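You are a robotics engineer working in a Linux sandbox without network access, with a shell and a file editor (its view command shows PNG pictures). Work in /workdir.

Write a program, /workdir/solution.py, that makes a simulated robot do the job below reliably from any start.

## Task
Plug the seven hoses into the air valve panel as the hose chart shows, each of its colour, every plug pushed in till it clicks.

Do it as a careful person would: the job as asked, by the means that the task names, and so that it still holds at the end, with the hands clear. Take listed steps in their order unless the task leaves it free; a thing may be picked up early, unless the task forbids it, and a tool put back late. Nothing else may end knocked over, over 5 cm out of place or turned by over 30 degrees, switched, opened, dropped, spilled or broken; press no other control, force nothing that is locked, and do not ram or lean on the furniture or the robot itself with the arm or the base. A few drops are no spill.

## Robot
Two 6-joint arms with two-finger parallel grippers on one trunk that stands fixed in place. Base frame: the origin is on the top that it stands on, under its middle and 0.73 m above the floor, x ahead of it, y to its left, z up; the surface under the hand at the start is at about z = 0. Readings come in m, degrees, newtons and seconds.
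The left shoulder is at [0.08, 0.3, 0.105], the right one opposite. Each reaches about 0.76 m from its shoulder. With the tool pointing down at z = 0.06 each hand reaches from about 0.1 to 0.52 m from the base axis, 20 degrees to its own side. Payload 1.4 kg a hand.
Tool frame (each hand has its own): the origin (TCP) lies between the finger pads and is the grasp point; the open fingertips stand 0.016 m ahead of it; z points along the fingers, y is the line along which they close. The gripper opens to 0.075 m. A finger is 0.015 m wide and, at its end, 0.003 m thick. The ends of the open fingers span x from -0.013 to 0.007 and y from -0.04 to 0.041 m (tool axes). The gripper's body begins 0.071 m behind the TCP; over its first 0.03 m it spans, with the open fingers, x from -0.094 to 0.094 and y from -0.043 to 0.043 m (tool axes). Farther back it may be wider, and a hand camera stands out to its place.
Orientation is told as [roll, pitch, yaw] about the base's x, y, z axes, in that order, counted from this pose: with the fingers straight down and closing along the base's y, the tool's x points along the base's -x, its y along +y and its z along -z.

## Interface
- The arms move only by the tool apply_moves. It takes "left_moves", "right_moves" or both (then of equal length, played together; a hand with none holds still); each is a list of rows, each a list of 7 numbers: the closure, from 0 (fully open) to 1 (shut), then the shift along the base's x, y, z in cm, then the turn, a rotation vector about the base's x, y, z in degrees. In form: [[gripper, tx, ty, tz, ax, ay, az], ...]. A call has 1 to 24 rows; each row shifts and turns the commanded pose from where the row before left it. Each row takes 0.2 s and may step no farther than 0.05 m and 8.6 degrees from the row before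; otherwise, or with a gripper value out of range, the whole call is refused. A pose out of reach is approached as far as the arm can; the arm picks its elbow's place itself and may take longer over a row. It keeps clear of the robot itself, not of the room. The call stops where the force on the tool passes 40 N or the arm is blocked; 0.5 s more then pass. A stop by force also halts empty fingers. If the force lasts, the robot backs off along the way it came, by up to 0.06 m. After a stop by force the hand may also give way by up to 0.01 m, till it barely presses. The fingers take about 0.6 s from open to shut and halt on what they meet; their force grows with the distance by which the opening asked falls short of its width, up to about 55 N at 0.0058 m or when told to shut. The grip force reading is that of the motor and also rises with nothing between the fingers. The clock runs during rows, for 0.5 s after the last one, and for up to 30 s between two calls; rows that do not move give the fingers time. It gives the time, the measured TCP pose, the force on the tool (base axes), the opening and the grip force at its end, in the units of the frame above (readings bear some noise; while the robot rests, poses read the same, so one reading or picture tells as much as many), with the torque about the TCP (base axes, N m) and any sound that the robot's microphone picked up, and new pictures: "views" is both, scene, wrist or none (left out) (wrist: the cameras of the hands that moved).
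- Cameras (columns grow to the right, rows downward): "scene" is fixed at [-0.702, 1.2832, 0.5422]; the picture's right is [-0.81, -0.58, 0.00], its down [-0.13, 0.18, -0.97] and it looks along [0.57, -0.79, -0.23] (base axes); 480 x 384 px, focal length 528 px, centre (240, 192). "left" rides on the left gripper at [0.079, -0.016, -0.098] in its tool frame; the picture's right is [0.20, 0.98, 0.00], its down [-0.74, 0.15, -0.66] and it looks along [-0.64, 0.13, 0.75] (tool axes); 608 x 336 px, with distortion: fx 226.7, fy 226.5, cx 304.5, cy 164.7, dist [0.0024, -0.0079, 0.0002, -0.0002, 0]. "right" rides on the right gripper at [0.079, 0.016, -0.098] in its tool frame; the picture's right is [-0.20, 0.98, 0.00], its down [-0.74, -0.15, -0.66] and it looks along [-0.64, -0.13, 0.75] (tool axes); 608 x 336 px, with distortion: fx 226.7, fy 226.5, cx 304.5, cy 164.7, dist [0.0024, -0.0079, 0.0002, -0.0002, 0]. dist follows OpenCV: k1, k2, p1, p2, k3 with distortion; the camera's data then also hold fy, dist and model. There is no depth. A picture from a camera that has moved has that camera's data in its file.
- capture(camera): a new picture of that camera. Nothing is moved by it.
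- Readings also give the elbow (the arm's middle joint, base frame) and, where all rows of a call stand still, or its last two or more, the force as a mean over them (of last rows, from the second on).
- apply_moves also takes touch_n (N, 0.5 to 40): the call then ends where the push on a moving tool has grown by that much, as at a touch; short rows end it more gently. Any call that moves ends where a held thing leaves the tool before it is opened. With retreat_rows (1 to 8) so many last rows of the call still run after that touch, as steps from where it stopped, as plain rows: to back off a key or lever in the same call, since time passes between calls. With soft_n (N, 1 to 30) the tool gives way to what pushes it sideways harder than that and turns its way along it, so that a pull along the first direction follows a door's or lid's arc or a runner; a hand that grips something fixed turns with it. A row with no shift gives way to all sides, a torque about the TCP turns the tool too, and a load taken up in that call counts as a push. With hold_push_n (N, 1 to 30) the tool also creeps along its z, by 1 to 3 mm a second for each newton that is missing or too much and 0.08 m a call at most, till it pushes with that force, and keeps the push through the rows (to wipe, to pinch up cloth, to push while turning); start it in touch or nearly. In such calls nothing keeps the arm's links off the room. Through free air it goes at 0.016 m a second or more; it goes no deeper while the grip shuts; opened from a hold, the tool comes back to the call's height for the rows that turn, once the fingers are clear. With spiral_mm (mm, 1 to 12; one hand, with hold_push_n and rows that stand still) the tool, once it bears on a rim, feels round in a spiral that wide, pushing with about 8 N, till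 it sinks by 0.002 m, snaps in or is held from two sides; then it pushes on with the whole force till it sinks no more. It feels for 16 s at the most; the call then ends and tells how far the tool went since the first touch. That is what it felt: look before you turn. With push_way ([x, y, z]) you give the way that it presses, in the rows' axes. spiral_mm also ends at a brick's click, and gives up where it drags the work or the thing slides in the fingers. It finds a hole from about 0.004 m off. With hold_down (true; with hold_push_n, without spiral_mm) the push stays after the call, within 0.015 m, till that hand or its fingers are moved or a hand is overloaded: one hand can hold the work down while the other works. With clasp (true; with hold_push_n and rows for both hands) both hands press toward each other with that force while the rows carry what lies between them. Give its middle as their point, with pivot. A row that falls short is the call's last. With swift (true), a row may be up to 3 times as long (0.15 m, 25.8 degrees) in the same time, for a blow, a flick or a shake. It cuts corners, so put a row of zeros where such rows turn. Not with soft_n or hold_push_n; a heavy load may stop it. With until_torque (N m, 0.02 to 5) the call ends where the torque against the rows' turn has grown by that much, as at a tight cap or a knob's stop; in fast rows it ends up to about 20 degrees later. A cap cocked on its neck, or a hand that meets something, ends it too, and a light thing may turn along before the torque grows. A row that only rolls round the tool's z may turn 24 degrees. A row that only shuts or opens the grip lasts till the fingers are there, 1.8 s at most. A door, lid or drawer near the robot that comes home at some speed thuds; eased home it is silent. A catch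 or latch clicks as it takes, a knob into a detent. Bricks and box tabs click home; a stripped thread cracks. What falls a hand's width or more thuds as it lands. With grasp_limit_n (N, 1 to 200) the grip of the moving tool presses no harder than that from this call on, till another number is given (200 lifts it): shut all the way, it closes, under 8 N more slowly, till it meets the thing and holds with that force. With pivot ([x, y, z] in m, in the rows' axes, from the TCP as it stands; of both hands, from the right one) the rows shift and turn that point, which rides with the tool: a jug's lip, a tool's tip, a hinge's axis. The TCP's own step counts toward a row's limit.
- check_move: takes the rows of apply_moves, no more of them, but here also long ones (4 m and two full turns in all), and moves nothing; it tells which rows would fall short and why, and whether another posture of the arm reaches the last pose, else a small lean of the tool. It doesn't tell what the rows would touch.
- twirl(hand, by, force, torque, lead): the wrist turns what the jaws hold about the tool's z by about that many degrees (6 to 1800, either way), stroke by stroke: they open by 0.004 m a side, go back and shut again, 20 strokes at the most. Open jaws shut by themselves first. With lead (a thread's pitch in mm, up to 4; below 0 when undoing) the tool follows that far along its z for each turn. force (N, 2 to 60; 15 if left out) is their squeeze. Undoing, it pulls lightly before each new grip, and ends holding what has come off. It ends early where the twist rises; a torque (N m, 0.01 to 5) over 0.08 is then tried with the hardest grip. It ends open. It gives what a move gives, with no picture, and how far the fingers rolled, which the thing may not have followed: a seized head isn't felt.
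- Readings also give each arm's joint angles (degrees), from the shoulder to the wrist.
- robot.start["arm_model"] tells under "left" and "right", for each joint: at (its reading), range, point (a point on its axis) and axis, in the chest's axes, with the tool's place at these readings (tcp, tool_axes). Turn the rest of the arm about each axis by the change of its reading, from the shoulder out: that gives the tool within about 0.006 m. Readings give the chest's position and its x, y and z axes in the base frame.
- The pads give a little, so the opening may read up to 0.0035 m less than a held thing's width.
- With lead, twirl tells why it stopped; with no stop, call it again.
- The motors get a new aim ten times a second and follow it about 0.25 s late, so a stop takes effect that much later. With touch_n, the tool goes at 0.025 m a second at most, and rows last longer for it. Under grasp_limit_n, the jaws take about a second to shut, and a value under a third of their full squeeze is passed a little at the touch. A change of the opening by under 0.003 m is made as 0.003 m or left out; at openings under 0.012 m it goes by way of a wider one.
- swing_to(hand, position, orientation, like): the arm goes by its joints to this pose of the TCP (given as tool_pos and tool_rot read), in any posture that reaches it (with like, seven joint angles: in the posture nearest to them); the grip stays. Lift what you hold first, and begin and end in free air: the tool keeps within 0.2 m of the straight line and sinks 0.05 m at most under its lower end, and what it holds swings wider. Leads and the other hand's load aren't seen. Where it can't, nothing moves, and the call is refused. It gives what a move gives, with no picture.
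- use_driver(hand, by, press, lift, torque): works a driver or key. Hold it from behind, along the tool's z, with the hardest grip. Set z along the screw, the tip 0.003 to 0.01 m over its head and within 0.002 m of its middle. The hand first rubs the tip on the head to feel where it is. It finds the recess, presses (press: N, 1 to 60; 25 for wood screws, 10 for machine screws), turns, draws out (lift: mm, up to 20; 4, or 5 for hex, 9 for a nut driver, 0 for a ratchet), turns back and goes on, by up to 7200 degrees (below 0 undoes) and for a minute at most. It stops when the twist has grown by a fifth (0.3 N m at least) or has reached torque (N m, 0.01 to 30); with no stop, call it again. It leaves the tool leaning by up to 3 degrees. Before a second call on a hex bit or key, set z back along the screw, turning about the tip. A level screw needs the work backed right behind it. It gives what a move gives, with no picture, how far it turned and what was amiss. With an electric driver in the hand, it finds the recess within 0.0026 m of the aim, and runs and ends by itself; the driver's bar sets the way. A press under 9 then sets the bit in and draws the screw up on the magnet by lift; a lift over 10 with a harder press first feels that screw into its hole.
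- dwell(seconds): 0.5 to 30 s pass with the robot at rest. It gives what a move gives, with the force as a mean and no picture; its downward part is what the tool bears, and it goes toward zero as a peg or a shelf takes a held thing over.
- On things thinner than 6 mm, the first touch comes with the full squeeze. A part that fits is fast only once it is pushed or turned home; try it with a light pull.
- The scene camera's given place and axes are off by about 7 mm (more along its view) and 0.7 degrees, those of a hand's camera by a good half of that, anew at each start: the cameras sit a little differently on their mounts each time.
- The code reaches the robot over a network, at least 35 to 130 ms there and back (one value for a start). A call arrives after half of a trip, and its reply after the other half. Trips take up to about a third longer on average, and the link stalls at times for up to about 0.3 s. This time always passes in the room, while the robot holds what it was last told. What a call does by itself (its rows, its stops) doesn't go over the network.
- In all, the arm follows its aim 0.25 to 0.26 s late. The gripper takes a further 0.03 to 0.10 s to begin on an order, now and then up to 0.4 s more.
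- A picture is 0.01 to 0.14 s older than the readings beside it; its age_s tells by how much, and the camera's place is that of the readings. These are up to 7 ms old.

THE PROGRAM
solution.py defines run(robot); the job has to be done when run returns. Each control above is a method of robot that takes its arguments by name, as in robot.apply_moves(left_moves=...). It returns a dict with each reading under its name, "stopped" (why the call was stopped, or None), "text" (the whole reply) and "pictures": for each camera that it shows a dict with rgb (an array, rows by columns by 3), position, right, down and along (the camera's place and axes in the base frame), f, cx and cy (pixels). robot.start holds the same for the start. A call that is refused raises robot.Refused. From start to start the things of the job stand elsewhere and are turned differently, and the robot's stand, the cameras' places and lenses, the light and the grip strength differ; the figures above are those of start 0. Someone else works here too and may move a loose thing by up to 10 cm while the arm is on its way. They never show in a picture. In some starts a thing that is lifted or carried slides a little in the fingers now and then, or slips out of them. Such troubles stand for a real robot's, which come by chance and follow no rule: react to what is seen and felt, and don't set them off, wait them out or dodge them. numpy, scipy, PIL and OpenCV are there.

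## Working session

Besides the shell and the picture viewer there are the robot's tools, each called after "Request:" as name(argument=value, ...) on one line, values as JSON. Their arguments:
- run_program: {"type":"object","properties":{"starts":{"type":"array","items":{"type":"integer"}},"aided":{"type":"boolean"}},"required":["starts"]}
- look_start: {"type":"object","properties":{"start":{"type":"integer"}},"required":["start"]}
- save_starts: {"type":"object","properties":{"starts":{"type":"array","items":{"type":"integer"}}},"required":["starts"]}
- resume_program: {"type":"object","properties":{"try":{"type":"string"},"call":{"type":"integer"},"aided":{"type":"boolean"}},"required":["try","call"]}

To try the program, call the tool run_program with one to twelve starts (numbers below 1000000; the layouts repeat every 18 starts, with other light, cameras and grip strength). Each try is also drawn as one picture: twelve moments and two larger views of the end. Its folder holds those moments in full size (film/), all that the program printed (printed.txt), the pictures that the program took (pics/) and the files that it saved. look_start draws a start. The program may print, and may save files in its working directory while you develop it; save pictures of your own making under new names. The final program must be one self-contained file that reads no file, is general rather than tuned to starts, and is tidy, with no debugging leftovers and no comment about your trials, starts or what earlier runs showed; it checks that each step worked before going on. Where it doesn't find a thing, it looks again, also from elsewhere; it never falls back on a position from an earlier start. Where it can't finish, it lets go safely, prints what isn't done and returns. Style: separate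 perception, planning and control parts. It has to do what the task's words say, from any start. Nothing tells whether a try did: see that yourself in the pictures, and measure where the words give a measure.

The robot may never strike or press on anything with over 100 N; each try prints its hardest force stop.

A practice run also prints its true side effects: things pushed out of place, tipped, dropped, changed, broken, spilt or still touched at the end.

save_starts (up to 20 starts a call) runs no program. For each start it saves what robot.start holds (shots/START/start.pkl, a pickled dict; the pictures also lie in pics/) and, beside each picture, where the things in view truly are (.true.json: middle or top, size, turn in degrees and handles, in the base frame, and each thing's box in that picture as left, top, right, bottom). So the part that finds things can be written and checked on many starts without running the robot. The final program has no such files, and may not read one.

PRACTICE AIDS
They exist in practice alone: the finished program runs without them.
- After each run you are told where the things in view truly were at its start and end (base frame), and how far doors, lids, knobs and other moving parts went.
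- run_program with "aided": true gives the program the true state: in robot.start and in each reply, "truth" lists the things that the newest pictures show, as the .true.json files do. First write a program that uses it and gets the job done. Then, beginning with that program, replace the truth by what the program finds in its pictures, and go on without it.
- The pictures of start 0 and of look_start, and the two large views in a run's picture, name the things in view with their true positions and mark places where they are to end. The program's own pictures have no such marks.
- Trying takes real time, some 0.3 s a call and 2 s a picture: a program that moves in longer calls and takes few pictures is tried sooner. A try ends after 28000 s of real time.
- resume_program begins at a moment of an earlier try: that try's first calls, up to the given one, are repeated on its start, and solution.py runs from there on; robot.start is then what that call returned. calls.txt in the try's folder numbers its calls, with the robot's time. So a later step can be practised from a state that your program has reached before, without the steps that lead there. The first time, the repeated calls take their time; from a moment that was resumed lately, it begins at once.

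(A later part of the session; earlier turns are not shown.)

```bash
cd /workdir; wc -l src/*.py; cat src/a_model.py src/b_geometry.py
```

```text
    90 src/a_model.py
   248 src/b_geometry.py
   335 src/c_track.py
   363 src/d_plug.py
   168 src/e_world.py
   451 src/f_plan.py
   144 src/g_arm.py
   304 src/h_hand.py
   324 src/i_job.py
  2427 total
"""Plugs the seven air hoses into the valve panel as the hose chart shows.

Parts: the known shapes, geometry, perception, planning, control and the job.
Lengths are in metres, joint angles in degrees, other angles in radians.
"""
import collections
import contextlib
import copy
import functools
import itertools
import math
from dataclasses import dataclass

import cv2
import numpy as np
from scipy.ndimage import map_coordinates
from scipy.spatial import cKDTree
from scipy.spatial.transform import Rotation

# ======================================================================================
# Known shapes
# ======================================================================================

MM = 0.001
UP = np.array([0.0, 0.0, 1.0])
SIDES = ("left", "right")

COLOURS = ("red", "yellow", "blue")
HOSE_LENGTHS = {"red": 0.26, "yellow": 0.32, "blue": 0.22}
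Hose = collections.namedtuple("Hose", "colour sockets")
# The hose chart, from the back of the panel to its front, so that finished hoses are least in the way.
CHART = (Hose("red", (12, 14)), Hose("red", (11, 13)), Hose("yellow", (5, 10)), Hose("yellow", (7, 8)),
         Hose("blue", (2, 9)), Hose("blue", (1, 4)), Hose("blue", (3, 6)))
PLUG_SPACING = 0.045
# How much less than its length a hose spans when its free plug trails over the table, and the
# hand's height at which that plug hangs under it.
TRAIL_SLACK, HANGING_HEIGHT = 0.095, 0.21

# The panel in its own frame: x towards the chart, y to the left, z up from the table.
PLATE_TOP, BLOCK_TOP, COLLAR_MID, COLLAR_TOP = 0.0074, 0.0338, 0.0385, 0.0397
COLLAR_RING, COLLAR_ROUND = 0.00662, 0.00107
SOCKETS = {n: np.array(xy) * MM for n, xy in {
    1: (-82, 42), 2: (-82, 0), 3: (-82, -42), 4: (-35, 135), 5: (10, 135), 6: (-35, -135),
    7: (10, -135), 8: (-2, 66), 9: (-20, 0), 10: (-2, -66), 11: (24, 22), 12: (24, -22),
    13: (95, 125), 14: (95, -5)}.items()}
# The sockets from which a hose reaches well out over the table.
OUTER_SOCKETS = (1, 2, 3, 4, 5, 6, 7, 13)
BUTTONS = np.array([(-79, 132), (-79, -132)]) * MM
PLATE = np.array([-118.0, 131.6, -174.8, 174.8]) * MM
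BLOCKS = np.array([(-104.9, 27.8, 100.2, 162.2), (-104.9, 27.8, -162.2, -100.2),
                   (-42.9, 45.8, -89.6, 89.6), (-104.9, -52.3, -67.6, 67.6),
                   (71.7, 117.4, 95.3, 144.5), (71.7, 117.4, -24.5, 24.5)]) * MM
# Cylinder, piston rod and brass valve as boxes (x0, x1, y0, y1, z0, z1).
FITTINGS = np.array([(81, 108, 24, 96, 0, 33), (91, 98, -78, -24, 0, 24),
                     (80, 109, -130, -72, 0, 36), (44, 140, -130, -105, 0, 34)]) * MM
# Outer walls of the blocks that can stand a plug upright: two ends and the inward direction.
WALLS = np.array([(-104.9, -60, -104.9, 60, 0), (-104.9, 108, -104.9, 154, 0), (-104.9, -154, -104.9, -108, 0),
                  (-97, 162.2, 20, 162.2, -90), (-97, -162.2, 20, -162.2, 90),
                  (80, 144.5, 109, 144.5, -90)]) * [MM, MM, MM, MM, math.pi / 180]

# The chart's stand, measured from the green dot on it: the dot's height, the foot's distance
# in front of it, the left and right ends, the top, and how far the face leans back.
DOT_HEIGHT, CHART_FOOT, CHART_LEFT, CHART_RIGHT, CHART_TOP, CHART_LEAN = 0.054, 0.032, 0.05, 0.372, 0.27, 0.52

# The plug along its axis, from the middle of the eight-sided body towards the stem.
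BODY_HALF, BODY_FLAT, STEM_END, STEM_RADIUS = 0.012, 0.0065, 0.026, 0.003
BODY_RINGS = ((0.006, BODY_HALF), (BODY_FLAT, 0.0115), (BODY_FLAT, -0.0115), (0.006, -BODY_HALF))
CONE_END, CONE_RADII, HOSE_RADIUS, RIM_RADIUS, STEM_BEVEL = -0.020, (0.005, 0.0033), 0.002, 0.0054, 0.0015
OCTAGON = np.array([(math.cos(a), math.sin(a), 0.0) for a in np.radians(np.arange(22.5, 360, 45))]) / 0.9239

# Outline of the two fingers as the left camera sees them (tool frame, fingers shut).
# The right gripper is the mirror image.
FINGER_OUTLINES = (
    np.array([(-46.9, -1.2, -42.3), (-11.2, -0.1, 13.7), (6.8, 0.3, 16.2), (7.0, -2.6, 14.2),
              (7.2, -7.2, -12.1), (9.1, -23.7, -55.3), (9.2, -23.7, -63.0),
              (-10.4, -23.3, -63.4)]) * MM,
    np.array([(-44.6, 0.6, -37.3), (-5.5, 0.3, 14.7), (7.2, 0.3, 14.8), (7.2, 3.0, 14.5),
              (7.2, 7.8, -11.9), (7.9, 22.7, -49.5), (8.2, 22.5, -71.7)]) * MM)
FULL_OPENING, PICK_OPENING, FINGERTIP = 0.075, 0.03, 0.0155
# Where the pads hold a plug (tool frame), and the places on its axis for a hold by its end or middle.
PAD, END_HOLD, MIDDLE_HOLD = np.array([0.0005, 0.0, 0.0105]), -0.011, -0.005
# The angles in the tool at which a plug can be pushed into a socket.
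UPRIGHT = np.radians((50, 102))
# A finger in steps from its tip (x0, thickness, z0, z1), and the rest of the left hand as boxes.
FINGER_STEPS = np.array([(-8, 4, 9, 15.5), (-16, 6, -1, 9), (-25, 8, -13, -1), (-35, 14, -27, -13),
                         (-47, 20, -42, -27), (-60, 24, -66, -42)]) * MM
HAND_BOXES = np.array([(-94, 10, -45, 45, -170, -66), (62, 95, -34, 2, -118, -84),
                       (10, 62, -22, -2, -130, -105)]) * MM
# The robot's own posts on the table: x, y, radius and height.
POSTS = np.array([(0.0, 0.0, 0.055, 0.6), (0.06, 0.3, 0.05, 0.4), (0.06, -0.3, 0.05, 0.4)])


# ======================================================================================
# Geometry
# ======================================================================================

def unit(v):
    return v / np.maximum(np.linalg.norm(v, axis=-1, keepdims=True), 1e-12)


def turn(rotvec):
    return cv2.Rodrigues(np.asarray(rotvec, float))[0]


def turn_between(R_from, R_to):
    return Rotation.from_matrix(R_to @ R_from.T).as_rotvec()


def heading(angle):
    return np.array([math.cos(angle), math.sin(angle), 0.0])


def skew(v):
    return np.array([[0, -v[2], v[1]], [v[2], 0, -v[0]], [-v[1], v[0], 0]])


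@dataclass
class Pose:
    p: np.ndarray
    R: np.ndarray

    def __matmul__(self, other):
        return Pose(self.p + self.R @ other.p, self.R @ other.R)

    def inverse(self):
        return Pose(-self.R.T @ self.p, self.R.T)

    def apply(self, points):
        return np.asarray(points) @ self.R.T + self.p

    def local(self, points):
        return (np.asarray(points) - self.p) @ self.R

    def shifted(self, shift):
        return Pose(self.p + shift, self.R)

    def moved(self, twist):
        return Pose(self.p + twist[:3], turn(twist[3:]) @ self.R)

    def twist_to(self, other):
        return np.r_[other.p - self.p, turn_between(self.R, other.R)]


def box_distance(points, boxes):
    """Signed distance from each point to each box (x0, x1, y0, y1, z0, z1)."""
    gap = np.maximum(boxes[:, 0::2] - points[:, None], points[:, None] - boxes[:, 1::2])
    return np.linalg.norm(np.maximum(gap, 0), axis=2) + np.minimum(gap.max(2), 0)


def first_hit(boxes, eye, rays):
    """How many ray lengths from the eye each ray first meets one of the boxes."""
    rays = np.where(np.abs(rays) < 1e-9, 1e-9, rays)[:, None]
    near, far = (boxes[:, 0::2] - eye) / rays, (boxes[:, 1::2] - eye) / rays
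    enter, leave = np.minimum(near, far).max(2), np.maximum(near, far).min(2)
    return np.where((enter < leave) & (leave > 0), enter, np.inf).min(1)


def grid(*axes):
    return np.stack(np.meshgrid(*axes, indexing="ij"), -1).reshape(-1, len(axes))


def leaning(direction, lean):
    """Tool axes with the body side towards a heading and the fingers leaning that way."""
    return turn(UP * direction) @ turn([0, -lean, 0]) @ np.diag([-1.0, 1.0, -1.0])


def hose_curve(start, start_way, end, end_way, length):
    """Points on a smooth curve of this length that leaves each end in the given direction."""
    t = np.linspace(0, 1, 25)[:, None]
    chord = (1 - t) ** 2 * (1 + 2 * t) * start + t ** 2 * (3 - 2 * t) * end
    bulge = 3 * t * (1 - t) * ((1 - t) * start_way + t * end_way)
    curves = chord + np.linspace(0.01, length, 30)[:, None, None] * bulge
    return curves[np.abs(np.linalg.norm(np.diff(curves, axis=1), axis=2).sum(1) - length).argmin()]


def panel_boxes(filled=(), shrink=0.0):
    """Everything solid on the plate, with the plugs in the filled sockets, in the panel's frame."""
    blocks = np.c_[BLOCKS, np.zeros(len(BLOCKS)), np.full(len(BLOCKS), BLOCK_TOP)]
    posts = [(x, y, 0.014, BLOCK_TOP + 0.009) for x, y in BUTTONS] + [(*SOCKETS[n], 0.008, 0.07) for n in filled]
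    posts = [(x - half, x + half, y - half, y + half, 0, top) for x, y, half, top in posts]
    return np.vstack([blocks, FITTINGS, posts]) + shrink * np.array([1, -1, 1, -1, 0, -1])


class Kinematics:
    """Closed-form model of one arm: base yaw, three pitch joints, wrist yaw and roll."""

    UPPER, FORE, BEND, WRIST, HAND, ASIDE, SHOULDER = 0.264, 0.2522, 0.2402, 0.074, 0.1662, 0.044, 0.02

    def __init__(self, side, model, chest):
        self.sign = 1 if side == "left" else -1
        self.base = np.array(chest) + [model["point"][0][0], model["point"][0][1], model["point"][1][2]]
        self.low, self.high = np.delete(np.array(model["range"]), 2, axis=0).T

    def chain(self, q):
        """The tool's pose, and a point on each joint's axis with that axis."""
        a = np.radians(q)
        out = heading(-self.sign * a[0])
        across = np.array([-out[1], out[0], 0.0])

        def pitched(angle):
            return math.sin(angle) * out + math.cos(angle) * UP

        shoulder = self.base + self.SHOULDER * out
        elbow = shoulder + self.UPPER * pitched(a[1])
        wrist = elbow + self.FORE * pitched(a[1] + a[2] - self.BEND)
        pitch, yaw, roll = a[1] + a[2] + a[3], self.sign * (a[4] - math.pi / 2), -self.sign * a[5]
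        hub = wrist + self.WRIST * pitched(pitch)
        x0 = pitched(pitch + math.pi / 2)
        z = math.cos(yaw) * pitched(pitch) + math.sin(yaw) * across
        y0 = math.cos(yaw) * across - math.sin(yaw) * pitched(pitch)
        x = math.cos(roll) * x0 + math.sin(roll) * y0
        y = math.cos(roll) * y0 - math.sin(roll) * x0
        tool = Pose(hub + self.HAND * z + self.ASIDE * x, np.array([x, y, z]).T)
        axes = np.array([-self.sign * UP, across, across, across, -self.sign * x0, -self.sign * z])
        return tool, np.array([self.base, shoulder, elbow, wrist, hub, hub]), axes

    def forward(self, q):
        return self.chain(q)[0]

    def inverse(self, tool):
        x, z = tool.R[:, 0], tool.R[:, 2]
        hub = tool.p - self.HAND * z - self.ASIDE * x - self.base
        swing = math.atan2(hub[1], hub[0])
        out = heading(swing)
        across = np.array([-out[1], out[0], 0.0])
        pitch = math.atan2(z @ out, z[2]) % (2 * math.pi)
        yaw = math.asin(max(-1.0, min(1.0, z @ across)))
        r = math.hypot(hub[0], hub[1]) - self.SHOULDER - self.WRIST * math.sin(pitch)
        h = hub[2] - self.WRIST * math.cos(pitch)
        cos_elbow = (r * r + h * h - self.UPPER ** 2 - self.FORE ** 2) / (2 * self.UPPER * self.FORE)
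        if abs(cos_elbow) >= 1:
            return None
        bend = math.acos(cos_elbow)
        lift = math.atan2(r, h) - math.atan2(self.FORE * math.sin(bend), self.UPPER + self.FORE * cos_elbow)
        x0 = math.cos(pitch) * out - math.sin(pitch) * UP
        y0 = math.cos(yaw) * across - math.sin(yaw) * (math.sin(pitch) * out + math.cos(pitch) * UP)
        roll = math.atan2(x @ y0, x @ x0)
        elbow = bend + self.BEND
        return np.degrees([-self.sign * swing, lift, elbow, pitch - lift - elbow,
                           self.sign * yaw + math.pi / 2, -self.sign * roll])

    def margin(self, q):
        """Degrees to the nearest joint limit or to the stretched elbow."""
        return float(min((q - self.low).min(), (self.high - q).min(), q[2] - 26))

    def gravity_torques(self, q):
        tool, at, axes = self.chain(q)
        masses = ((1, 1.3, (at[1] + at[2]) / 2), (2, 1.0, (at[2] + at[3]) / 2),
                  (3, 0.45, (at[3] + at[4]) / 2), (4, 1.0, at[4] + 0.05 * tool.R[:, 2]))
        torques = np.zeros(6)
        for link, mass, centre in masses:
            lever = centre - at[:link + 1]
            torques[:link + 1] += 9.81 * mass * (lever[:, 0] * axes[:link + 1, 1]
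                                                 - lever[:, 1] * axes[:link + 1, 0])
        return torques


class View:
    """One picture with the lens and the pose (right, down, along) of its camera."""

    def __init__(self, picture):
        self.rgb = np.ascontiguousarray(picture["rgb"][..., :3])
        self.grey = cv2.GaussianBlur(self.rgb.astype(np.float32).mean(2), (0, 0), 0.5)
        u, _, vt = np.linalg.svd(np.column_stack([picture["right"], picture["down"], picture["along"]]))
        self.pose = Pose(np.array(picture["position"], float), u @ vt)
        self.focal = np.array([picture["f"], picture.get("fy", picture["f"])])
        self.centre = np.array([picture["cx"], picture["cy"]])
        self.dist = np.array(picture.get("dist", np.zeros(5)), float)
        self.size = np.array(self.grey.shape[::-1])
        self.horizon = np.full(self.grey.shape, np.inf)
        red, green, blue = cv2.GaussianBlur(self.rgb.astype(np.float32), (0, 0), 0.5).transpose(2, 0, 1)
        tints = np.array([red - 1.2 * green, green - 1.2 * blue, blue - np.maximum(red, 0.6 * green)])
        # From 0 to 1, how surely a pixel has each of the hoses' colours.
        self.colours = np.clip(tints / (np.array([red, green, blue]) + 12) / 0.42, 0, 1)

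    def at(self, pose):
        other = copy.copy(self)
        other.pose = pose
        return other

    def cut_off(self, horizon):
        """This view with nothing shown beyond the given distance at each pixel."""
        other = copy.copy(self)
        other.horizon = np.minimum(self.horizon, horizon)
        return other

    def behind(self, frame, boxes):
        """This view without what the boxes, given in that frame, hide."""
        width, height = self.size // 2
        rays = self.rays(grid(np.arange(height), np.arange(width))[:, ::-1] * 2 + 0.5) @ frame.R
        distance = first_hit(boxes, frame.local(self.pose.p), rays).reshape(height, width)
        return self.cut_off(np.kron(distance, np.ones((2, 2))) + 0.003)

    def of(self, colour):
        """This view without what hoses of the other colours hide."""
        others = np.delete(self.colours, COLOURS.index(colour), axis=0).max(0)
        return self.cut_off(np.where(others > 0.6, 0, np.inf))

    def _distortion(self, x, y):
        k1, k2, p1, p2, k3 = self.dist
        r2 = np.minimum(x * x + y * y, 4.0)
        gain = r2 * (k1 + r2 * (k2 + r2 * k3))
        return (x * gain + 2 * p1 * x * y + p2 * (r2 + 2 * x * x),
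                y * gain + 2 * p2 * x * y + p1 * (r2 + 2 * y * y))

    def project(self, points):
        local = self.pose.local(points)
        depth = np.maximum(local[..., 2], 1e-3)
        x, y = np.clip(local[..., 0] / depth, -20, 20), np.clip(local[..., 1] / depth, -20, 20)
        dx, dy = self._distortion(x, y)
        return np.stack([x + dx, y + dy], -1) * self.focal + self.centre

    def rays(self, pixels):
        seen = (np.asarray(pixels, float) - self.centre) / self.focal
        x, y = seen[..., 0], seen[..., 1]
        for _ in range(4):
            dx, dy = self._distortion(x, y)
            x, y = seen[..., 0] - dx, seen[..., 1] - dy
        return unit(np.stack([x, y, np.ones_like(x)], -1) @ self.pose.R.T)

    def on_level(self, pixels, z):
        rays = self.rays(pixels)
        return self.pose.p + rays * ((z - self.pose.p[2]) / np.minimum(rays[..., 2], -1e-3))[..., None]

    def depth(self, points):
        return self.pose.local(points)[..., 2]

    def shows(self, points, border=3):
        """Which points lie in the picture and are not known to be hidden."""
        pixels = self.project(points)
        inside = ((pixels >= border) & (pixels <= self.size - 1 - border)).all(-1)
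        index = np.clip(np.rint(pixels), 0, self.size - 1).astype(int)
        near = np.linalg.norm(points - self.pose.p, axis=-1) < self.horizon[index[..., 1], index[..., 0]]
        return inside & near & (self.depth(points) > 0.02)

    def sample(self, image, points):
        pixels = self.project(points)
        return map_coordinates(image, [pixels[..., 1], pixels[..., 0]], order=1, mode="nearest")
```

```bash
cd /workdir; cat src/i_job.py
```

```text
# ======================================================================================
# The job
# ======================================================================================

class Job:
    TRIES, ROUNDS = 9, 3

    def __init__(self, robot):
        start = robot.start
        kinematics = {side: Kinematics(side, start["arm_model"][side], start["chest position"]) for side in SIDES}
        mounts = {side: read_pose(start, side).inverse() @ View(start["pictures"][side]).pose for side in SIDES}
        self.robot, self.calibration = robot, Calibration(kinematics, mounts)
        self.world = World(self.calibration)
        self.hands = {side: Hand(Arm(robot, side, self.calibration), self.world) for side in SIDES}
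        self.active, self.lost_at = None, None

    # ---------------------------------------------------------------- moving about

    def rest_pose(self, side):
        """A pose for this hand that leaves the panel to the other one and keeps off the hoses."""
        kinematics, soft = self.calibration.kinematics[side], SoftThings(self.world.soft_things())
        poses = [Pose(np.r_[kinematics.base[:2], 0.19] + 0.22 * heading(swing), leaning(swing, 0.4))
                 for swing in kinematics.sign * np.array([0.8, 1.1, 1.4])]
        return min(poses, key=lambda pose: soft.cost(side, pose, FULL_OPENING, 0.06))

    def use(self, side, things):
        """The hand of that side, after the other one has made room."""
        if self.active not in (None, side):
            self.hands[self.active].travel(self.rest_pose(self.active), things)
        self.active = side
        return self.hands[side]

    def look_from_best(self, choose, things, least):
        """The view from the pose that choose(viewpoints, joints, soft things) likes best, or None."""
        soft, options = SoftThings(things), []
        for side, hand in self.hands.items():
            worth, tool = choose(hand.viewpoints, hand.arm.q, soft)
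            options.append((worth * (1.0 if side == self.active else 0.6), side, tool))
        worth, side, tool = max(options, key=lambda option: option[0])
        if worth <= least:
            return None
        hand = self.use(side, things)
        hand.travel(tool, things, FULL_OPENING)
        return hand.look()

    # ---------------------------------------------------------------- finding things

    def take_in(self, view):
        """Notes the chart in a view and drops the plugs that have gone; returns it without the panel."""
        world = self.world
        view = view.behind(self.calibration.panel, panel_boxes(tuple(world.seated)))
        for dot in find_chart_dots(view, self.calibration.panel):
            world.dot = dot if world.dot is None else (world.dot + dot) / 2
        for plug in list(world.plugs):
            around = plug.pose.p + grid((-0.01, 0, 0.01), (-0.01, 0, 0.01), [0.0])
            if (shows_well(view.of(plug.colour), around).all()
                    and fullness(view, plug.colour, around, 0.004).max() < 0.3):
                world.forget(plug)
        return view

    def on_table(self, points):
        """Which points lie where a plug can lie on the table and be reached."""
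        reach = np.linalg.norm(points[:, None, :2] - POSTS[1:, :2], axis=2).min(1)
        return (points[:, 0] > 0.0) & (reach < 0.68) & (self.world.gaps(points) > 0.003)

    def note_lying(self, view):
        for colour in COLOURS:
            for plug in find_lying_plugs(view, colour, self.on_table):
                if plug.score > 0.85:
                    self.world.note(plug)

    def find_panel(self):
        """Looks over the table with both hands until the panel's edges are matched; returns the views."""
        shots = []
        for swings in ((-0.6,), (-1.1, 0.0), (0.5,)):
            for side, hand in self.hands.items():
                arm = hand.arm
                for swing in np.multiply(swings, arm.kinematics.sign):
                    tool = Pose(np.r_[arm.kinematics.base[:2], 0.14] + 0.3 * heading(swing), leaning(swing, 0.0))
                    hand.run(joint_line(arm.q, arm.kinematics.inverse(tool)))
                    view = arm.picture()
                    shots.append((*search_panel(view.at(self.calibration.camera(side, arm.q))), side, arm.q, view))
                hand.run(joint_line(arm.q, arm.kinematics.inverse(self.rest_pose(side))))
            shots.sort(key=lambda shot: -shot[0])
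            self.calibration.place_panel(shots[0][1])
            views, matched = [], 0
            for _, _, side, q, view in shots:
                self.calibration.arm_moved(side, q)
                matched = max(matched, self.calibration.see_panel(side, q, view, ()))
                views.append(view.at(self.calibration.camera(side, q)))
            if shots[0][0] > 150 and matched > 130:
                return views
        raise Trouble("the valve panel was not found")

    def survey(self, enough, views=(), middle=None):
        """Looks over the table round the panel, or round a point, until enough() or all is seen."""
        places = grid(np.arange(0.06, 0.7, 0.03), np.arange(-0.81, 0.82, 0.03), [BODY_FLAT])
        if middle is None:
            distance = box_distance(self.calibration.panel.local(places), np.r_[PLATE, -1, 1][None])[:, 0]
            weights = np.exp(-(distance / 0.16) ** 2)
        else:
            weights = np.exp(-(np.linalg.norm(places - middle, axis=1) / 0.13) ** 2)
        keep = self.on_table(places) & (weights > 0.02)
        places, weights, views = places[keep], weights[keep], list(views)
        for _ in range(16):
            for view in views:
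                self.note_lying(view)
                weights[np.all([shows_well(view, places + shift) for shift in 0.015 * np.r_[np.eye(3), -np.eye(3)]],
                               axis=0)] *= 0.1
            if enough():
                return
            view = self.look_from_best(lambda poses, q, soft: poses.to_cover(places, weights, q, soft),
                                       self.world.soft_things(), 0.2)
            if view is None:
                return
            views = [self.take_in(view)]

    def scan(self, colour, middle, radius, likely, anchor=None):
        """A plug of this colour, in any posture within a radius, that is not among the known ones."""
        world, views = self.world, []
        things = world.soft_things() + ([] if anchor is None else world.hanging_hose(anchor))
        known = cKDTree([other.pose.p for other in world.loose(colour)] + [world.seat(n).p for n in world.seated]
                        + [POSTS[0, :3]])

        def allowed(points):
            return ((world.gaps(points) > 0.003) & (np.linalg.norm((points - middle)[:, :2], axis=1) < radius)
                    & (known.query(points)[0] > 0.018))

        def likelihood(candidate):
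            if anchor is None:
                return candidate.score
            ties = np.mean([joined(view, colour, world.seat(anchor).p, candidate.pose.p) for view in views])
            return candidate.score + ties - 10 * max(0.0, -world.slack(anchor, candidate.rear, -candidate.axis))

        around = middle * (1, 1, 0) + np.array([r * heading(a) + UP * z for r in np.array([0.25, 0.5, 0.8]) * radius
                                                for a in np.arange(12) * math.pi / 6 for z in (0.01, 0.045)])
        places, plug = likely * (1, 1, 0) + grid((-0.04, 0, 0.04), (-0.04, 0, 0.04), [0.015]), None
        for count in range(1, 10):
            free = places[world.gaps(places) > 0.002]
            view = self.look_from_best(lambda poses, q, soft: poses.to_inspect(free, views, q, soft), things, 0.0)
            if view is None:
                break
            views.append(self.take_in(view))
            if count > 1:
                found = find_plugs(views, colour, allowed, middle, radius)
                plug = max((one for one in found if known.query(one.pose.p)[0] > 0.018), key=likelihood, default=None)
            if plug is not None:
                places = plug.pose.apply(np.outer((-0.012, 0.0, 0.012), UP))
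                if sum(view.of(colour).shows(places).all() for view in views) >= 3 or plug.score > 0.9:
                    break
                continue
            hints = plug_hints(views, colour, allowed, middle, radius)
            places = hints[np.argsort(np.linalg.norm(hints - likely, axis=1))[:12]] if len(hints) else around
        return plug

    def candidates(self, colour, anchor):
        """The plugs from which the next one is to be taken."""
        world = self.world
        if anchor is not None:
            plug = self.scan(colour, world.mouth(anchor), HOSE_LENGTHS[colour] - 0.05, self.lost_at, anchor)
            if plug is None:
                world.forget(*world.loose(colour))
                raise Stuck(f"the other plug of the hose in socket {anchor} was not found")
            return [plug]
        if self.lost_at is not None:
            count = len(world.loose(colour))
            self.survey(lambda: len(world.loose(colour)) > count, middle=self.lost_at)
            plug = None if len(world.loose(colour)) > count else self.scan(colour, self.lost_at, 0.18, self.lost_at)
            if plug is not None:
                world.note(plug)
            self.lost_at = None
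        if not world.loose(colour):
            self.survey(lambda: world.loose(colour))
        if not world.loose(colour):
            self.lost_at = self.calibration.panel.p
            raise Trouble(f"no loose {colour} plug was found")
        return world.loose(colour)

    def inspect(self):
        """Looks at all seated plugs; those that are missing count as unplugged again."""
        world, unseen, views = self.world, list(self.world.seated), []
        while unseen and len(views) < 8:
            places = np.array([world.seat(socket).p for socket in unseen]) + BODY_HALF * UP
            view = self.look_from_best(lambda poses, q, soft: poses.to_inspect(places, views, q, soft, 0.3),
                                       world.soft_things(), 0.0)
            if view is None:
                break
            views.append(view)
            for socket in list(unseen):
                shares = [plug_share(view, world.seated[socket].colour, world.seat(socket)) for view in views]
                votes = sum((share > 0.7) - (share < 0.35) for share in shares if share is not None)
                if votes < -1:
                    print(f"The plug in socket {socket} has come out.")
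                    del world.seated[socket]
                if votes < -1 or votes > 0:
                    unseen.remove(socket)

    # ---------------------------------------------------------------- plugging

    def plug_in(self, hose, source, daring):
        """Brings a plug of the hose into a socket: the one in the source socket, or else a loose one."""
        world = self.world
        anchor = next((n for n in world.ends(hose) if n != source), None)
        plugs = self.candidates(hose.colour, anchor) if source is None else [Plug(hose.colour, world.seat(source))]
        world.seated.pop(source, None)
        try:
            _, grasp = Planner(world, hose, daring).grasp(plugs, self.active)
            if grasp is None:
                raise Stuck(f"no {hose.colour} plug can be reached")
            partner = world.partner(grasp.plug)
            things = world.soft_things() + ([] if anchor is None else world.hanging_hose(anchor, grasp.plug))
            hand = self.use(grasp.side, things)
            self.lost_at = grasp.plug.pose.p
            if source is None:
                hand.take(grasp, things)
            else:
                hand.unplug(grasp, source, things)
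        except Trouble:
            if source is not None:
                world.seated[source] = hose
            raise
        world.forget(grasp.plug, partner)
        hand.leash = None if anchor is None else (anchor, grasp.outlet)
        planner = Planner(world, hose, daring)
        try:
            insertion = self.bring_home(hand, planner)
        except Trouble:
            hand.put_down(planner.lay_down(hand.side, hand.held, grasp.outlet, hand.arm.tool), world.soft_things())
            self.lost_at = hand.arm.tool.p
            raise
        world.seated[insertion.socket], self.lost_at = hose, insertion.landing

    def bring_home(self, hand, planner):
        """Stands the held plug upright, if need be, and inserts it; returns the insertion."""
        things = self.world.soft_things()
        for _ in range(6):
            cost, insertion = planner.insertion(hand.side, hand.held, hand.grasp.outlet, hand.arm.q)
            swivel_cost, swivel = planner.swivel(hand.side, hand.held, hand.grasp.outlet, hand.arm.q)
            if swivel_cost < cost:
                hand.stand_up(swivel, things)
            elif insertion is None:
                break
            elif hand.insert(insertion, things):
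                return insertion
        raise Trouble("the plug could not be brought upright")

    def is_done(self, hose):
        return sorted(self.world.ends(hose)) == sorted(hose.sockets)

    def connect(self, hose):
        """Plugs one hose in at both ends, trying anew after any trouble."""
        world, failures, setbacks = self.world, 0, 0
        if any(world.seated.get(socket, hose) != hose for socket in hose.sockets):
            return
        while failures < self.TRIES and not self.is_done(hose):
            ends = world.ends(hose)
            source = next((n for n in ends if (n not in hose.sockets if len(ends) == 2 else setbacks > 2)), None)
            if ends and self.lost_at is None:
                self.lost_at = world.mouth(ends[0])
            try:
                if any(hand.arm.pops for hand in self.hands.values()):
                    for hand in self.hands.values():
                        hand.arm.pops = 0
                    self.inspect()
                else:
                    self.plug_in(hose, source, 0.4 * failures)
                    setbacks = 0
            except Trouble as trouble:
                failures += 1
                setbacks = (setbacks + (3 if isinstance(trouble, Stuck) else 1)) * bool(world.ends(hose))
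                print(f"Hose {hose.sockets[0]}-{hose.sockets[1]}: {trouble}; trying again.")
                self.let_go()
        self.lost_at = None

    def let_go(self):
        """Opens and lifts a hand that has been left down among the things."""
        if self.active is not None and self.hands[self.active].arm.tool.p[2] < 0.1:
            with contextlib.suppress(Trouble):
                self.hands[self.active].release()

    def prepare(self):
        for side, hand in self.hands.items():
            self.calibration.see_fingers(side, View(self.robot.start["pictures"][side]), hand.arm.width)
        views = [self.take_in(view) for view in self.find_panel()]
        for side, hand in self.hands.items():
            lens = View(self.robot.start["pictures"][side]).at(self.calibration.mount(side))
            hand.viewpoints = Viewpoints(self.world, side, lens.cut_off(gripper_horizon(lens, side, FULL_OPENING)))
        self.survey(lambda: all(len(self.world.loose(colour)) >= 2 * [hose.colour for hose in CHART].count(colour)
                                for colour in COLOURS), views)

    def run(self):
        self.prepare()
        for _ in range(self.ROUNDS):
            for hose in CHART:
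                self.connect(hose)
            with contextlib.suppress(Trouble):
                self.inspect()
            if all(map(self.is_done, CHART)):
                return

    def finish(self):
        """Takes the hands away and tells what is not done."""
        self.let_go()
        for side, hand in self.hands.items():
            for _ in range(2):
                with contextlib.suppress(Trouble):
                    hand.travel(self.rest_pose(side), self.world.soft_things())
                    break
        for hose in CHART:
            if not self.is_done(hose):
                print(f"Not done: the {hose.colour} hose from socket {hose.sockets[0]} to {hose.sockets[1]}.")
        if all(map(self.is_done, CHART)):
            print("All seven hoses are plugged in.")


def run(robot):
    job = Job(robot)
    try:
        job.run()
    except Trouble as trouble:
        print(f"Stopped: {trouble}.")
    job.finish()
```

```bash
cd /workdir; cat src/h_hand.py
```

```text
class Hand:
    """What one arm can do: travel, look, and take, stand up, insert and put back a plug."""

    LIGHT_GRIP = 5
    # Where the plug's tip is set down on a socket's collar, across and along the fingers.
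    COLLAR_SPOTS = np.array([(5, 0), (-5, 0), (0, 5), (5, 0)]) * MM
    # Steps of a push: how far the plug's tip is aimed under the socket's mouth, the force, and a lean.
    PUSH = ([(0.005, 1, 0, 0)] * 2
            + [(0.007, 4, 0, 0), (0.009, 8, 0, 0), (0.011, 12, 0, 0), (0.012, 16, 0, 0), (0.014, 20, 0, 0)])
    FIRM_PUSH = [(0.015, 24, 0, 0), (0.015, 27, 0, 0)]
    WOBBLE = [(0.014, 24, 0.045 * math.cos(a), 0.045 * math.sin(a)) for a in np.arange(12) * math.pi / 5] + FIRM_PUSH
    PULLS = ((4, 8, 12, 15), (18, 21), (24, 27))

    def __init__(self, arm, world):
        self.arm, self.world, self.side, self.calibration = arm, world, arm.side, world.calibration
        self.held = self.grasp = self.leash = self.viewpoints = None
        self.last_angle = math.inf

    def joints(self, tool):
        q = self.calibration.joints(self.side, tool)
        if q is None or self.arm.kinematics.margin(q) < -1:
            raise Trouble("a pose is out of reach")
        return q

    def run(self, path, **options):
        stopped = self.arm.follow(path, **options)
        if stopped or np.abs(self.arm.q - path[-1]).max() > 6:
            raise Trouble(f"the {self.side} arm was held up")

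    def glide(self, tool, step=0.015, **options):
        self.run([self.joints(pose) for pose in line(self.arm.tool, tool, step)], **options)

    def settle(self, tool, tolerance):
        for _ in range(4):
            if np.linalg.norm((self.arm.tool.p - tool.p) * (1, 1, 0.4)) > tolerance:
                self.glide(tool)

    def feel_down(self, tool, step=0.004):
        """Goes towards a pose until something is touched; returns whether it was."""
        path = [self.joints(pose) for pose in line(self.arm.tool, tool, step)]
        return bool(self.arm.follow(path, rest=0, touch_n=3))

    def back_off(self, shift):
        """Eases any push, then moves by as much of the shift as is in reach."""
        tool = self.arm.tool
        poses = itertools.takewhile(lambda pose: self.calibration.margin(self.side, pose) > 0,
                                    line(tool, tool.shifted(shift), 0.012))
        self.arm.follow([self.arm.q] + [self.joints(pose) for pose in poses], touching=True)

    def travel(self, tool, things, opening=None, lift=0.0):
        """Goes to a pose through free air, keeping off these soft things as far as can be."""
        if opening is not None:
            self.arm.closure = 1 - opening / FULL_OPENING
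        width = 0.013 if self.held is not None else round(FULL_OPENING * (1 - self.arm.closure), 3)
        path = plan_route(self.world, SoftThings(things), self.side, self.arm.q, self.joints(tool), width,
                          self.held, self.leash, lift)
        if path is None:
            raise Trouble(f"no free way for the {self.side} hand")
        self.run(path)

    def look(self):
        """A view from this hand, after the panel in it has been used to tell where the hand is."""
        view = self.arm.picture()
        self.calibration.see_panel(self.side, self.arm.q, view, tuple(self.world.seated))
        return view.at(self.calibration.camera(self.side, self.arm.q))

    def find_again(self, grasp, drop=0.0):
        """Updates the grasp from a new view; drop is how much higher the hand was reckoned than it is."""
        view = self.look()
        plug = refind_plug(view.at(view.pose.shifted(-drop * UP)), grasp.plug)
        if plug is not None:
            grasp.plug.pose = plug.pose
        return plug is not None

    def take(self, grasp, things):
        """Takes a loose plug and lifts it."""
        way, planned = approach_way(grasp.plug, grasp.tool), grasp.plug.pose
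        self.travel(grasp.tool.shifted(0.045 * way), things, PICK_OPENING)
        if not self.find_again(grasp):
            self.world.forget(grasp.plug)
            raise Trouble(f"the {grasp.plug.colour} plug is no longer where it was")
        for correction in range(4):
            if self.calibration.margin(self.side, grasp.tool) < 0 or grasp.plug.axis @ planned.R[:, 2] < 0.7:
                raise Trouble(f"the {grasp.plug.colour} plug has moved")
            drop = self.reach_for(grasp, way)
            if not self.find_again(grasp, drop):
                break
            error = grasp.tool.p - self.arm.tool.p
            miss = np.linalg.norm((error - grasp.closing * 0.6 * (error @ grasp.closing))[:2])
            if miss < 0.0025 + 0.001 * correction:
                break
        else:
            raise Trouble(f"the {grasp.plug.colour} plug keeps moving away")
        if self.arm.tool.p[2] - drop > grasp.tool.p[2] + 0.006:
            raise Trouble("the fingers did not get down to the plug")
        self.close_on(grasp, drop)
        self.back_off(0.04 * UP)

    def close_on(self, grasp, drop=0.0):
        self.arm.grip(0.0)
        if not 0.0105 < self.arm.width < 0.0155:
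            raise Trouble("the fingers did not close on the plug's body")
        seen = self.arm.tool.shifted(-drop * UP).inverse() @ grasp.plug.pose
        self.held = Pose(seen.p * (1, 0, 1), spin_frame(seen.R[:, 2] * (1, 0, 1), np.array([0.0, 1.0, 0.0])))
        self.grasp, self.last_angle = grasp, math.inf

    def unplug(self, grasp, socket, things):
        """Takes the plug that sits in a socket and draws it straight out."""
        self.travel(grasp.tool.shifted(0.04 * approach_way(grasp.plug, grasp.tool)), things, PICK_OPENING)
        for tolerance in (0.004, 0.0015):
            self.look()
            grasp.plug.pose = self.world.seat(socket)
            self.glide(grasp.tool, 0.008)
            self.settle(grasp.tool, tolerance)
        self.close_on(grasp)
        pops, q = self.arm.pops, self.joints(self.arm.tool.shifted(0.003 * UP))
        for forces in self.PULLS:
            self.arm.follow([q] * len(forces), [self.arm.load_for(q, self.tip, UP * force) for force in forces],
                            touching=True)
            if self.tip[2] > COLLAR_TOP:
                self.arm.pops = pops
                self.back_off(max(0.005, COLLAR_TOP + 0.03 - self.tip[2]) * UP)
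                return
        self.arm.follow([q], touching=True)
        raise Trouble(f"the plug did not come out of socket {socket}")

    def reach_for(self, grasp, way):
        """Brings the open fingers round the plug; returns the hand's error in height, if it touched."""
        room = self.world.headroom(self.side, grasp.tool, PICK_OPENING)
        if room > 0.002:
            self.glide(grasp.tool, 0.008)
            self.settle(grasp.tool, 0.002)
            return 0.0
        above = grasp.tool.shifted(-room * UP + 0.008 * way)
        if np.linalg.norm(self.arm.tool.p - above.p) < 0.02:
            self.back_off(0.006 * UP)
        self.glide(above, 0.008)
        if not self.feel_down(grasp.tool.shifted(-(room + 0.012) * UP)):
            return 0.0
        return self.world.headroom(self.side, self.arm.tool, PICK_OPENING)

    @property
    def tip(self):
        return (self.arm.tool @ self.held).apply(UP * STEM_END)

    def measure_held(self, view, miss):
        """Measures how the plug lies between the fingers; keeps what was known where it is hidden."""
        if self.arm.width < 0.0095:
            raise Trouble("the plug has slipped out")
        view = view.at(self.calibration.mount(self.side))
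        held, clear = fit_held_plug(view, self.grasp.plug.colour, self.held, miss)
        if held is None or (clear and not -0.0155 < hold_place(held) < 0.003):
            raise Trouble("the plug does not sit well in the fingers")
        upright = UPRIGHT[0] < hold_angle(held) < UPRIGHT[1]
        confirmed, self.last_angle = abs(hold_angle(held) - self.last_angle) < 0.06, hold_angle(held)
        self.held = held if clear or confirmed or not upright else slid_to(view, self.held, miss)

    def see_held(self):
        self.measure_held(self.look(), off_pads)

    def see_held_again(self):
        """The same for a plug whose distance from the camera is already known."""
        eye, before = self.calibration.mount(self.side).p, self.held

        def distance(held):
            return np.linalg.norm(held.apply(UP * BODY_HALF) - eye)

        self.measure_held(self.look(), lambda held: distance(held) - distance(before))

    def see_pressed(self):
        """A view, and the tool's pose by that view, while a push bends the arm."""
        view, calibration = self.arm.picture(), self.calibration.strained(self.side)
        calibration.see_panel(self.side, self.arm.q, view, tuple(self.world.seated))
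        return view, calibration.tool(self.side, self.arm.q)

    def stand_up(self, swivel, things):
        """Turns the plug between the pads against a wall until it points straight down."""
        self.travel(swivel.pose(self.world, self.held, 0.0, 0.008)[0].shifted(0.025 * UP), things)
        before = hold_angle(self.held)
        self.see_held()
        if abs(hold_angle(self.held) - before) > 0.3:
            return
        self.arm.grip(0.0, self.LIGHT_GRIP)
        self.glide(swivel.pose(self.world, self.held, 0.0, 0.006)[0], 0.008)
        inward, path, loads = self.calibration.panel.R @ swivel.inward, [], []
        for share, gap, force in ([(0, 0.003, 0), (0, 0, 1.5), (0, 0, 2.5), (0, 0, 2.5)]
                                  + [(share, 0, 2.5) for share in np.linspace(0, 1, 17)[1:]] + [(1, 0, 3.5)]):
            tool, held, tip = swivel.pose(self.world, self.held, share, gap)
            path.append(self.joints(tool))
            loads.append(self.arm.load_for(path[-1], tip, inward * force))
        self.run(path, loads=loads)
        self.held = held
        self.arm.grip(0.0)
        self.back_off(0.035 * UP - 0.008 * inward)
        self.see_held()

    def hover(self, target, height, tolerance):
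        """Brings the plug's tip to a height from which a dip sets it on a point."""
        for count in range(5):
            way, lean = self.arm.dip_way(self.tip), np.cross(UP, (self.arm.tool @ self.held).R[:, 2])
            error = target + way / way[2] * height - self.tip
            aside = np.linalg.norm(error - way / way[2] * error[2])
            if aside < tolerance * (1 + 0.2 * count) and -0.005 < error[2] < 0.7 * height:
                return
            self.arm.nudge(self.tip, np.r_[error, unit(lean) * max(0.0, np.linalg.norm(lean) - 0.035)])

    def dip(self, depth, force, touching=False):
        """Sets the plug's tip down; returns how far it then seems to be under the socket's mouth."""
        self.arm.dip(self.tip, depth + (0 if touching else self.tip[2] - COLLAR_TOP), force, touching)
        return COLLAR_TOP - self.tip[2]

    def rise(self, height):
        self.arm.rise(self.tip, COLLAR_TOP + height - self.tip[2])

    def gauge(self, spot):
        """Rests the plug's tip on a collar, which tells how far it is from the camera; False if it is not felt."""
        self.hover(spot, 0.006, 0.001)
        if abs(self.dip(0.005, 3)) > 0.005:
            self.rise(0.008)
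            self.see_held()
            return False
        view, tool = self.see_pressed()
        self.measure_held(view, lambda held: (tool @ held).apply(UP * STEM_END)[2] - COLLAR_TOP)
        self.rise(0.004)
        return True

    def peck(self, socket):
        """Sets the tip down where the mouth most likely is, again and again; returns whether the stem sank in."""
        self.hover(self.world.mouth(socket), 0.003, 0.0015)
        self.look()
        search = MouthSearch(self.world.mouth(socket))
        for _ in range(7):
            self.hover(search.best(), 0.003, 0.0005)
            depth, landed = self.dip(0.003, 2.5), self.tip
            if not -0.0005 < depth < 0.0008 and (depth > 0.0033 or self.dip(0.001, 6, True) > 0.003):
                return True
            search.missed(landed)
            self.rise(0.0035)
        return False

    def find_mouth(self, insertion):
        """Feels for the socket until the stem sinks in."""
        for spot in self.COLLAR_SPOTS @ [insertion.closing, np.cross(insertion.closing, UP)]:
            if self.gauge(self.world.mouth(insertion.socket) + spot) and self.peck(insertion.socket):
                return
        self.back_off(0.03 * UP)
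        raise Trouble(f"the mouth of socket {insertion.socket} was not found")

    def press(self, entry, steps, touching=True):
        """Holds the plug upright about its tip, which has entered at this place, and pushes it down."""
        path, loads = [], []
        for depth, force, *lean in steps:
            axis = unit(np.r_[lean, -1])
            path.append(self.joints(tool_for(entry.p - depth * UP - STEM_END * axis, axis, entry.R[:, 0], self.held)))
            loads.append(self.arm.load_for(path[-1], entry.p, -UP * force))
        self.arm.follow(path, loads, rest=1, touching=touching)

    def push_home(self):
        """Pushes a plug whose stem has entered till it clicks, then eases off; returns whether it did."""
        entry, clicks = Pose(np.r_[self.tip[:2], COLLAR_TOP], (self.arm.tool @ self.held).R), self.arm.clicks
        self.press(entry, self.PUSH, False)
        if self.arm.clicks == clicks:
            self.press(entry, self.FIRM_PUSH)
        if self.arm.clicks == clicks:
            self.press(entry, [(0.008, 3, 0, 0)])
            self.see_held_again()
            self.press(entry, self.PUSH[3:] + self.WOBBLE)
        self.press(entry, [(0.013, 0, 0, 0)])
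        return self.arm.clicks > clicks

    def insert(self, insertion, things):
        """Pushes the plug into the socket till it clicks; returns False if it has to be planned anew."""
        if insertion.outset is not None:
            self.travel(insertion.outset, things, lift=HANGING_HEIGHT)
        self.travel(insertion.tool(self.world, self.held, 0.014).shifted(0.005 * insertion.closing), things)
        before = hold_angle(self.held)
        self.see_held()
        tools = [insertion.tool(self.world, self.held, height) for height in (0.006, -0.014)]
        if abs(hold_angle(self.held) - before) > 0.2 or min(self.calibration.margin(self.side, t) for t in tools) < 1:
            return False
        self.find_mouth(insertion)
        if not self.push_home():
            self.back_off(0.04 * UP)
            raise Trouble(f"the plug did not click in socket {insertion.socket}")
        self.release()
        return True

    def release(self):
        self.arm.grip(0.025)
        self.held = self.grasp = self.leash = None
        self.back_off(0.045 * unit(UP - self.arm.tool.R[:, 2]))

    def put_down(self, tool, things):
        """Sets a plug that is still held down from this pose, or else from where the hand is, and lets go."""
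        if self.arm.width > 0.003:
            with contextlib.suppress(Trouble):
                if tool is not None:
                    self.travel(tool, things)
            with contextlib.suppress(Trouble):
                room = self.world.headroom(self.side, self.arm.tool, PICK_OPENING)
                self.feel_down(self.arm.tool.shifted(-min(room - 0.004, self.tip[2]) * UP))
        self.release()
```

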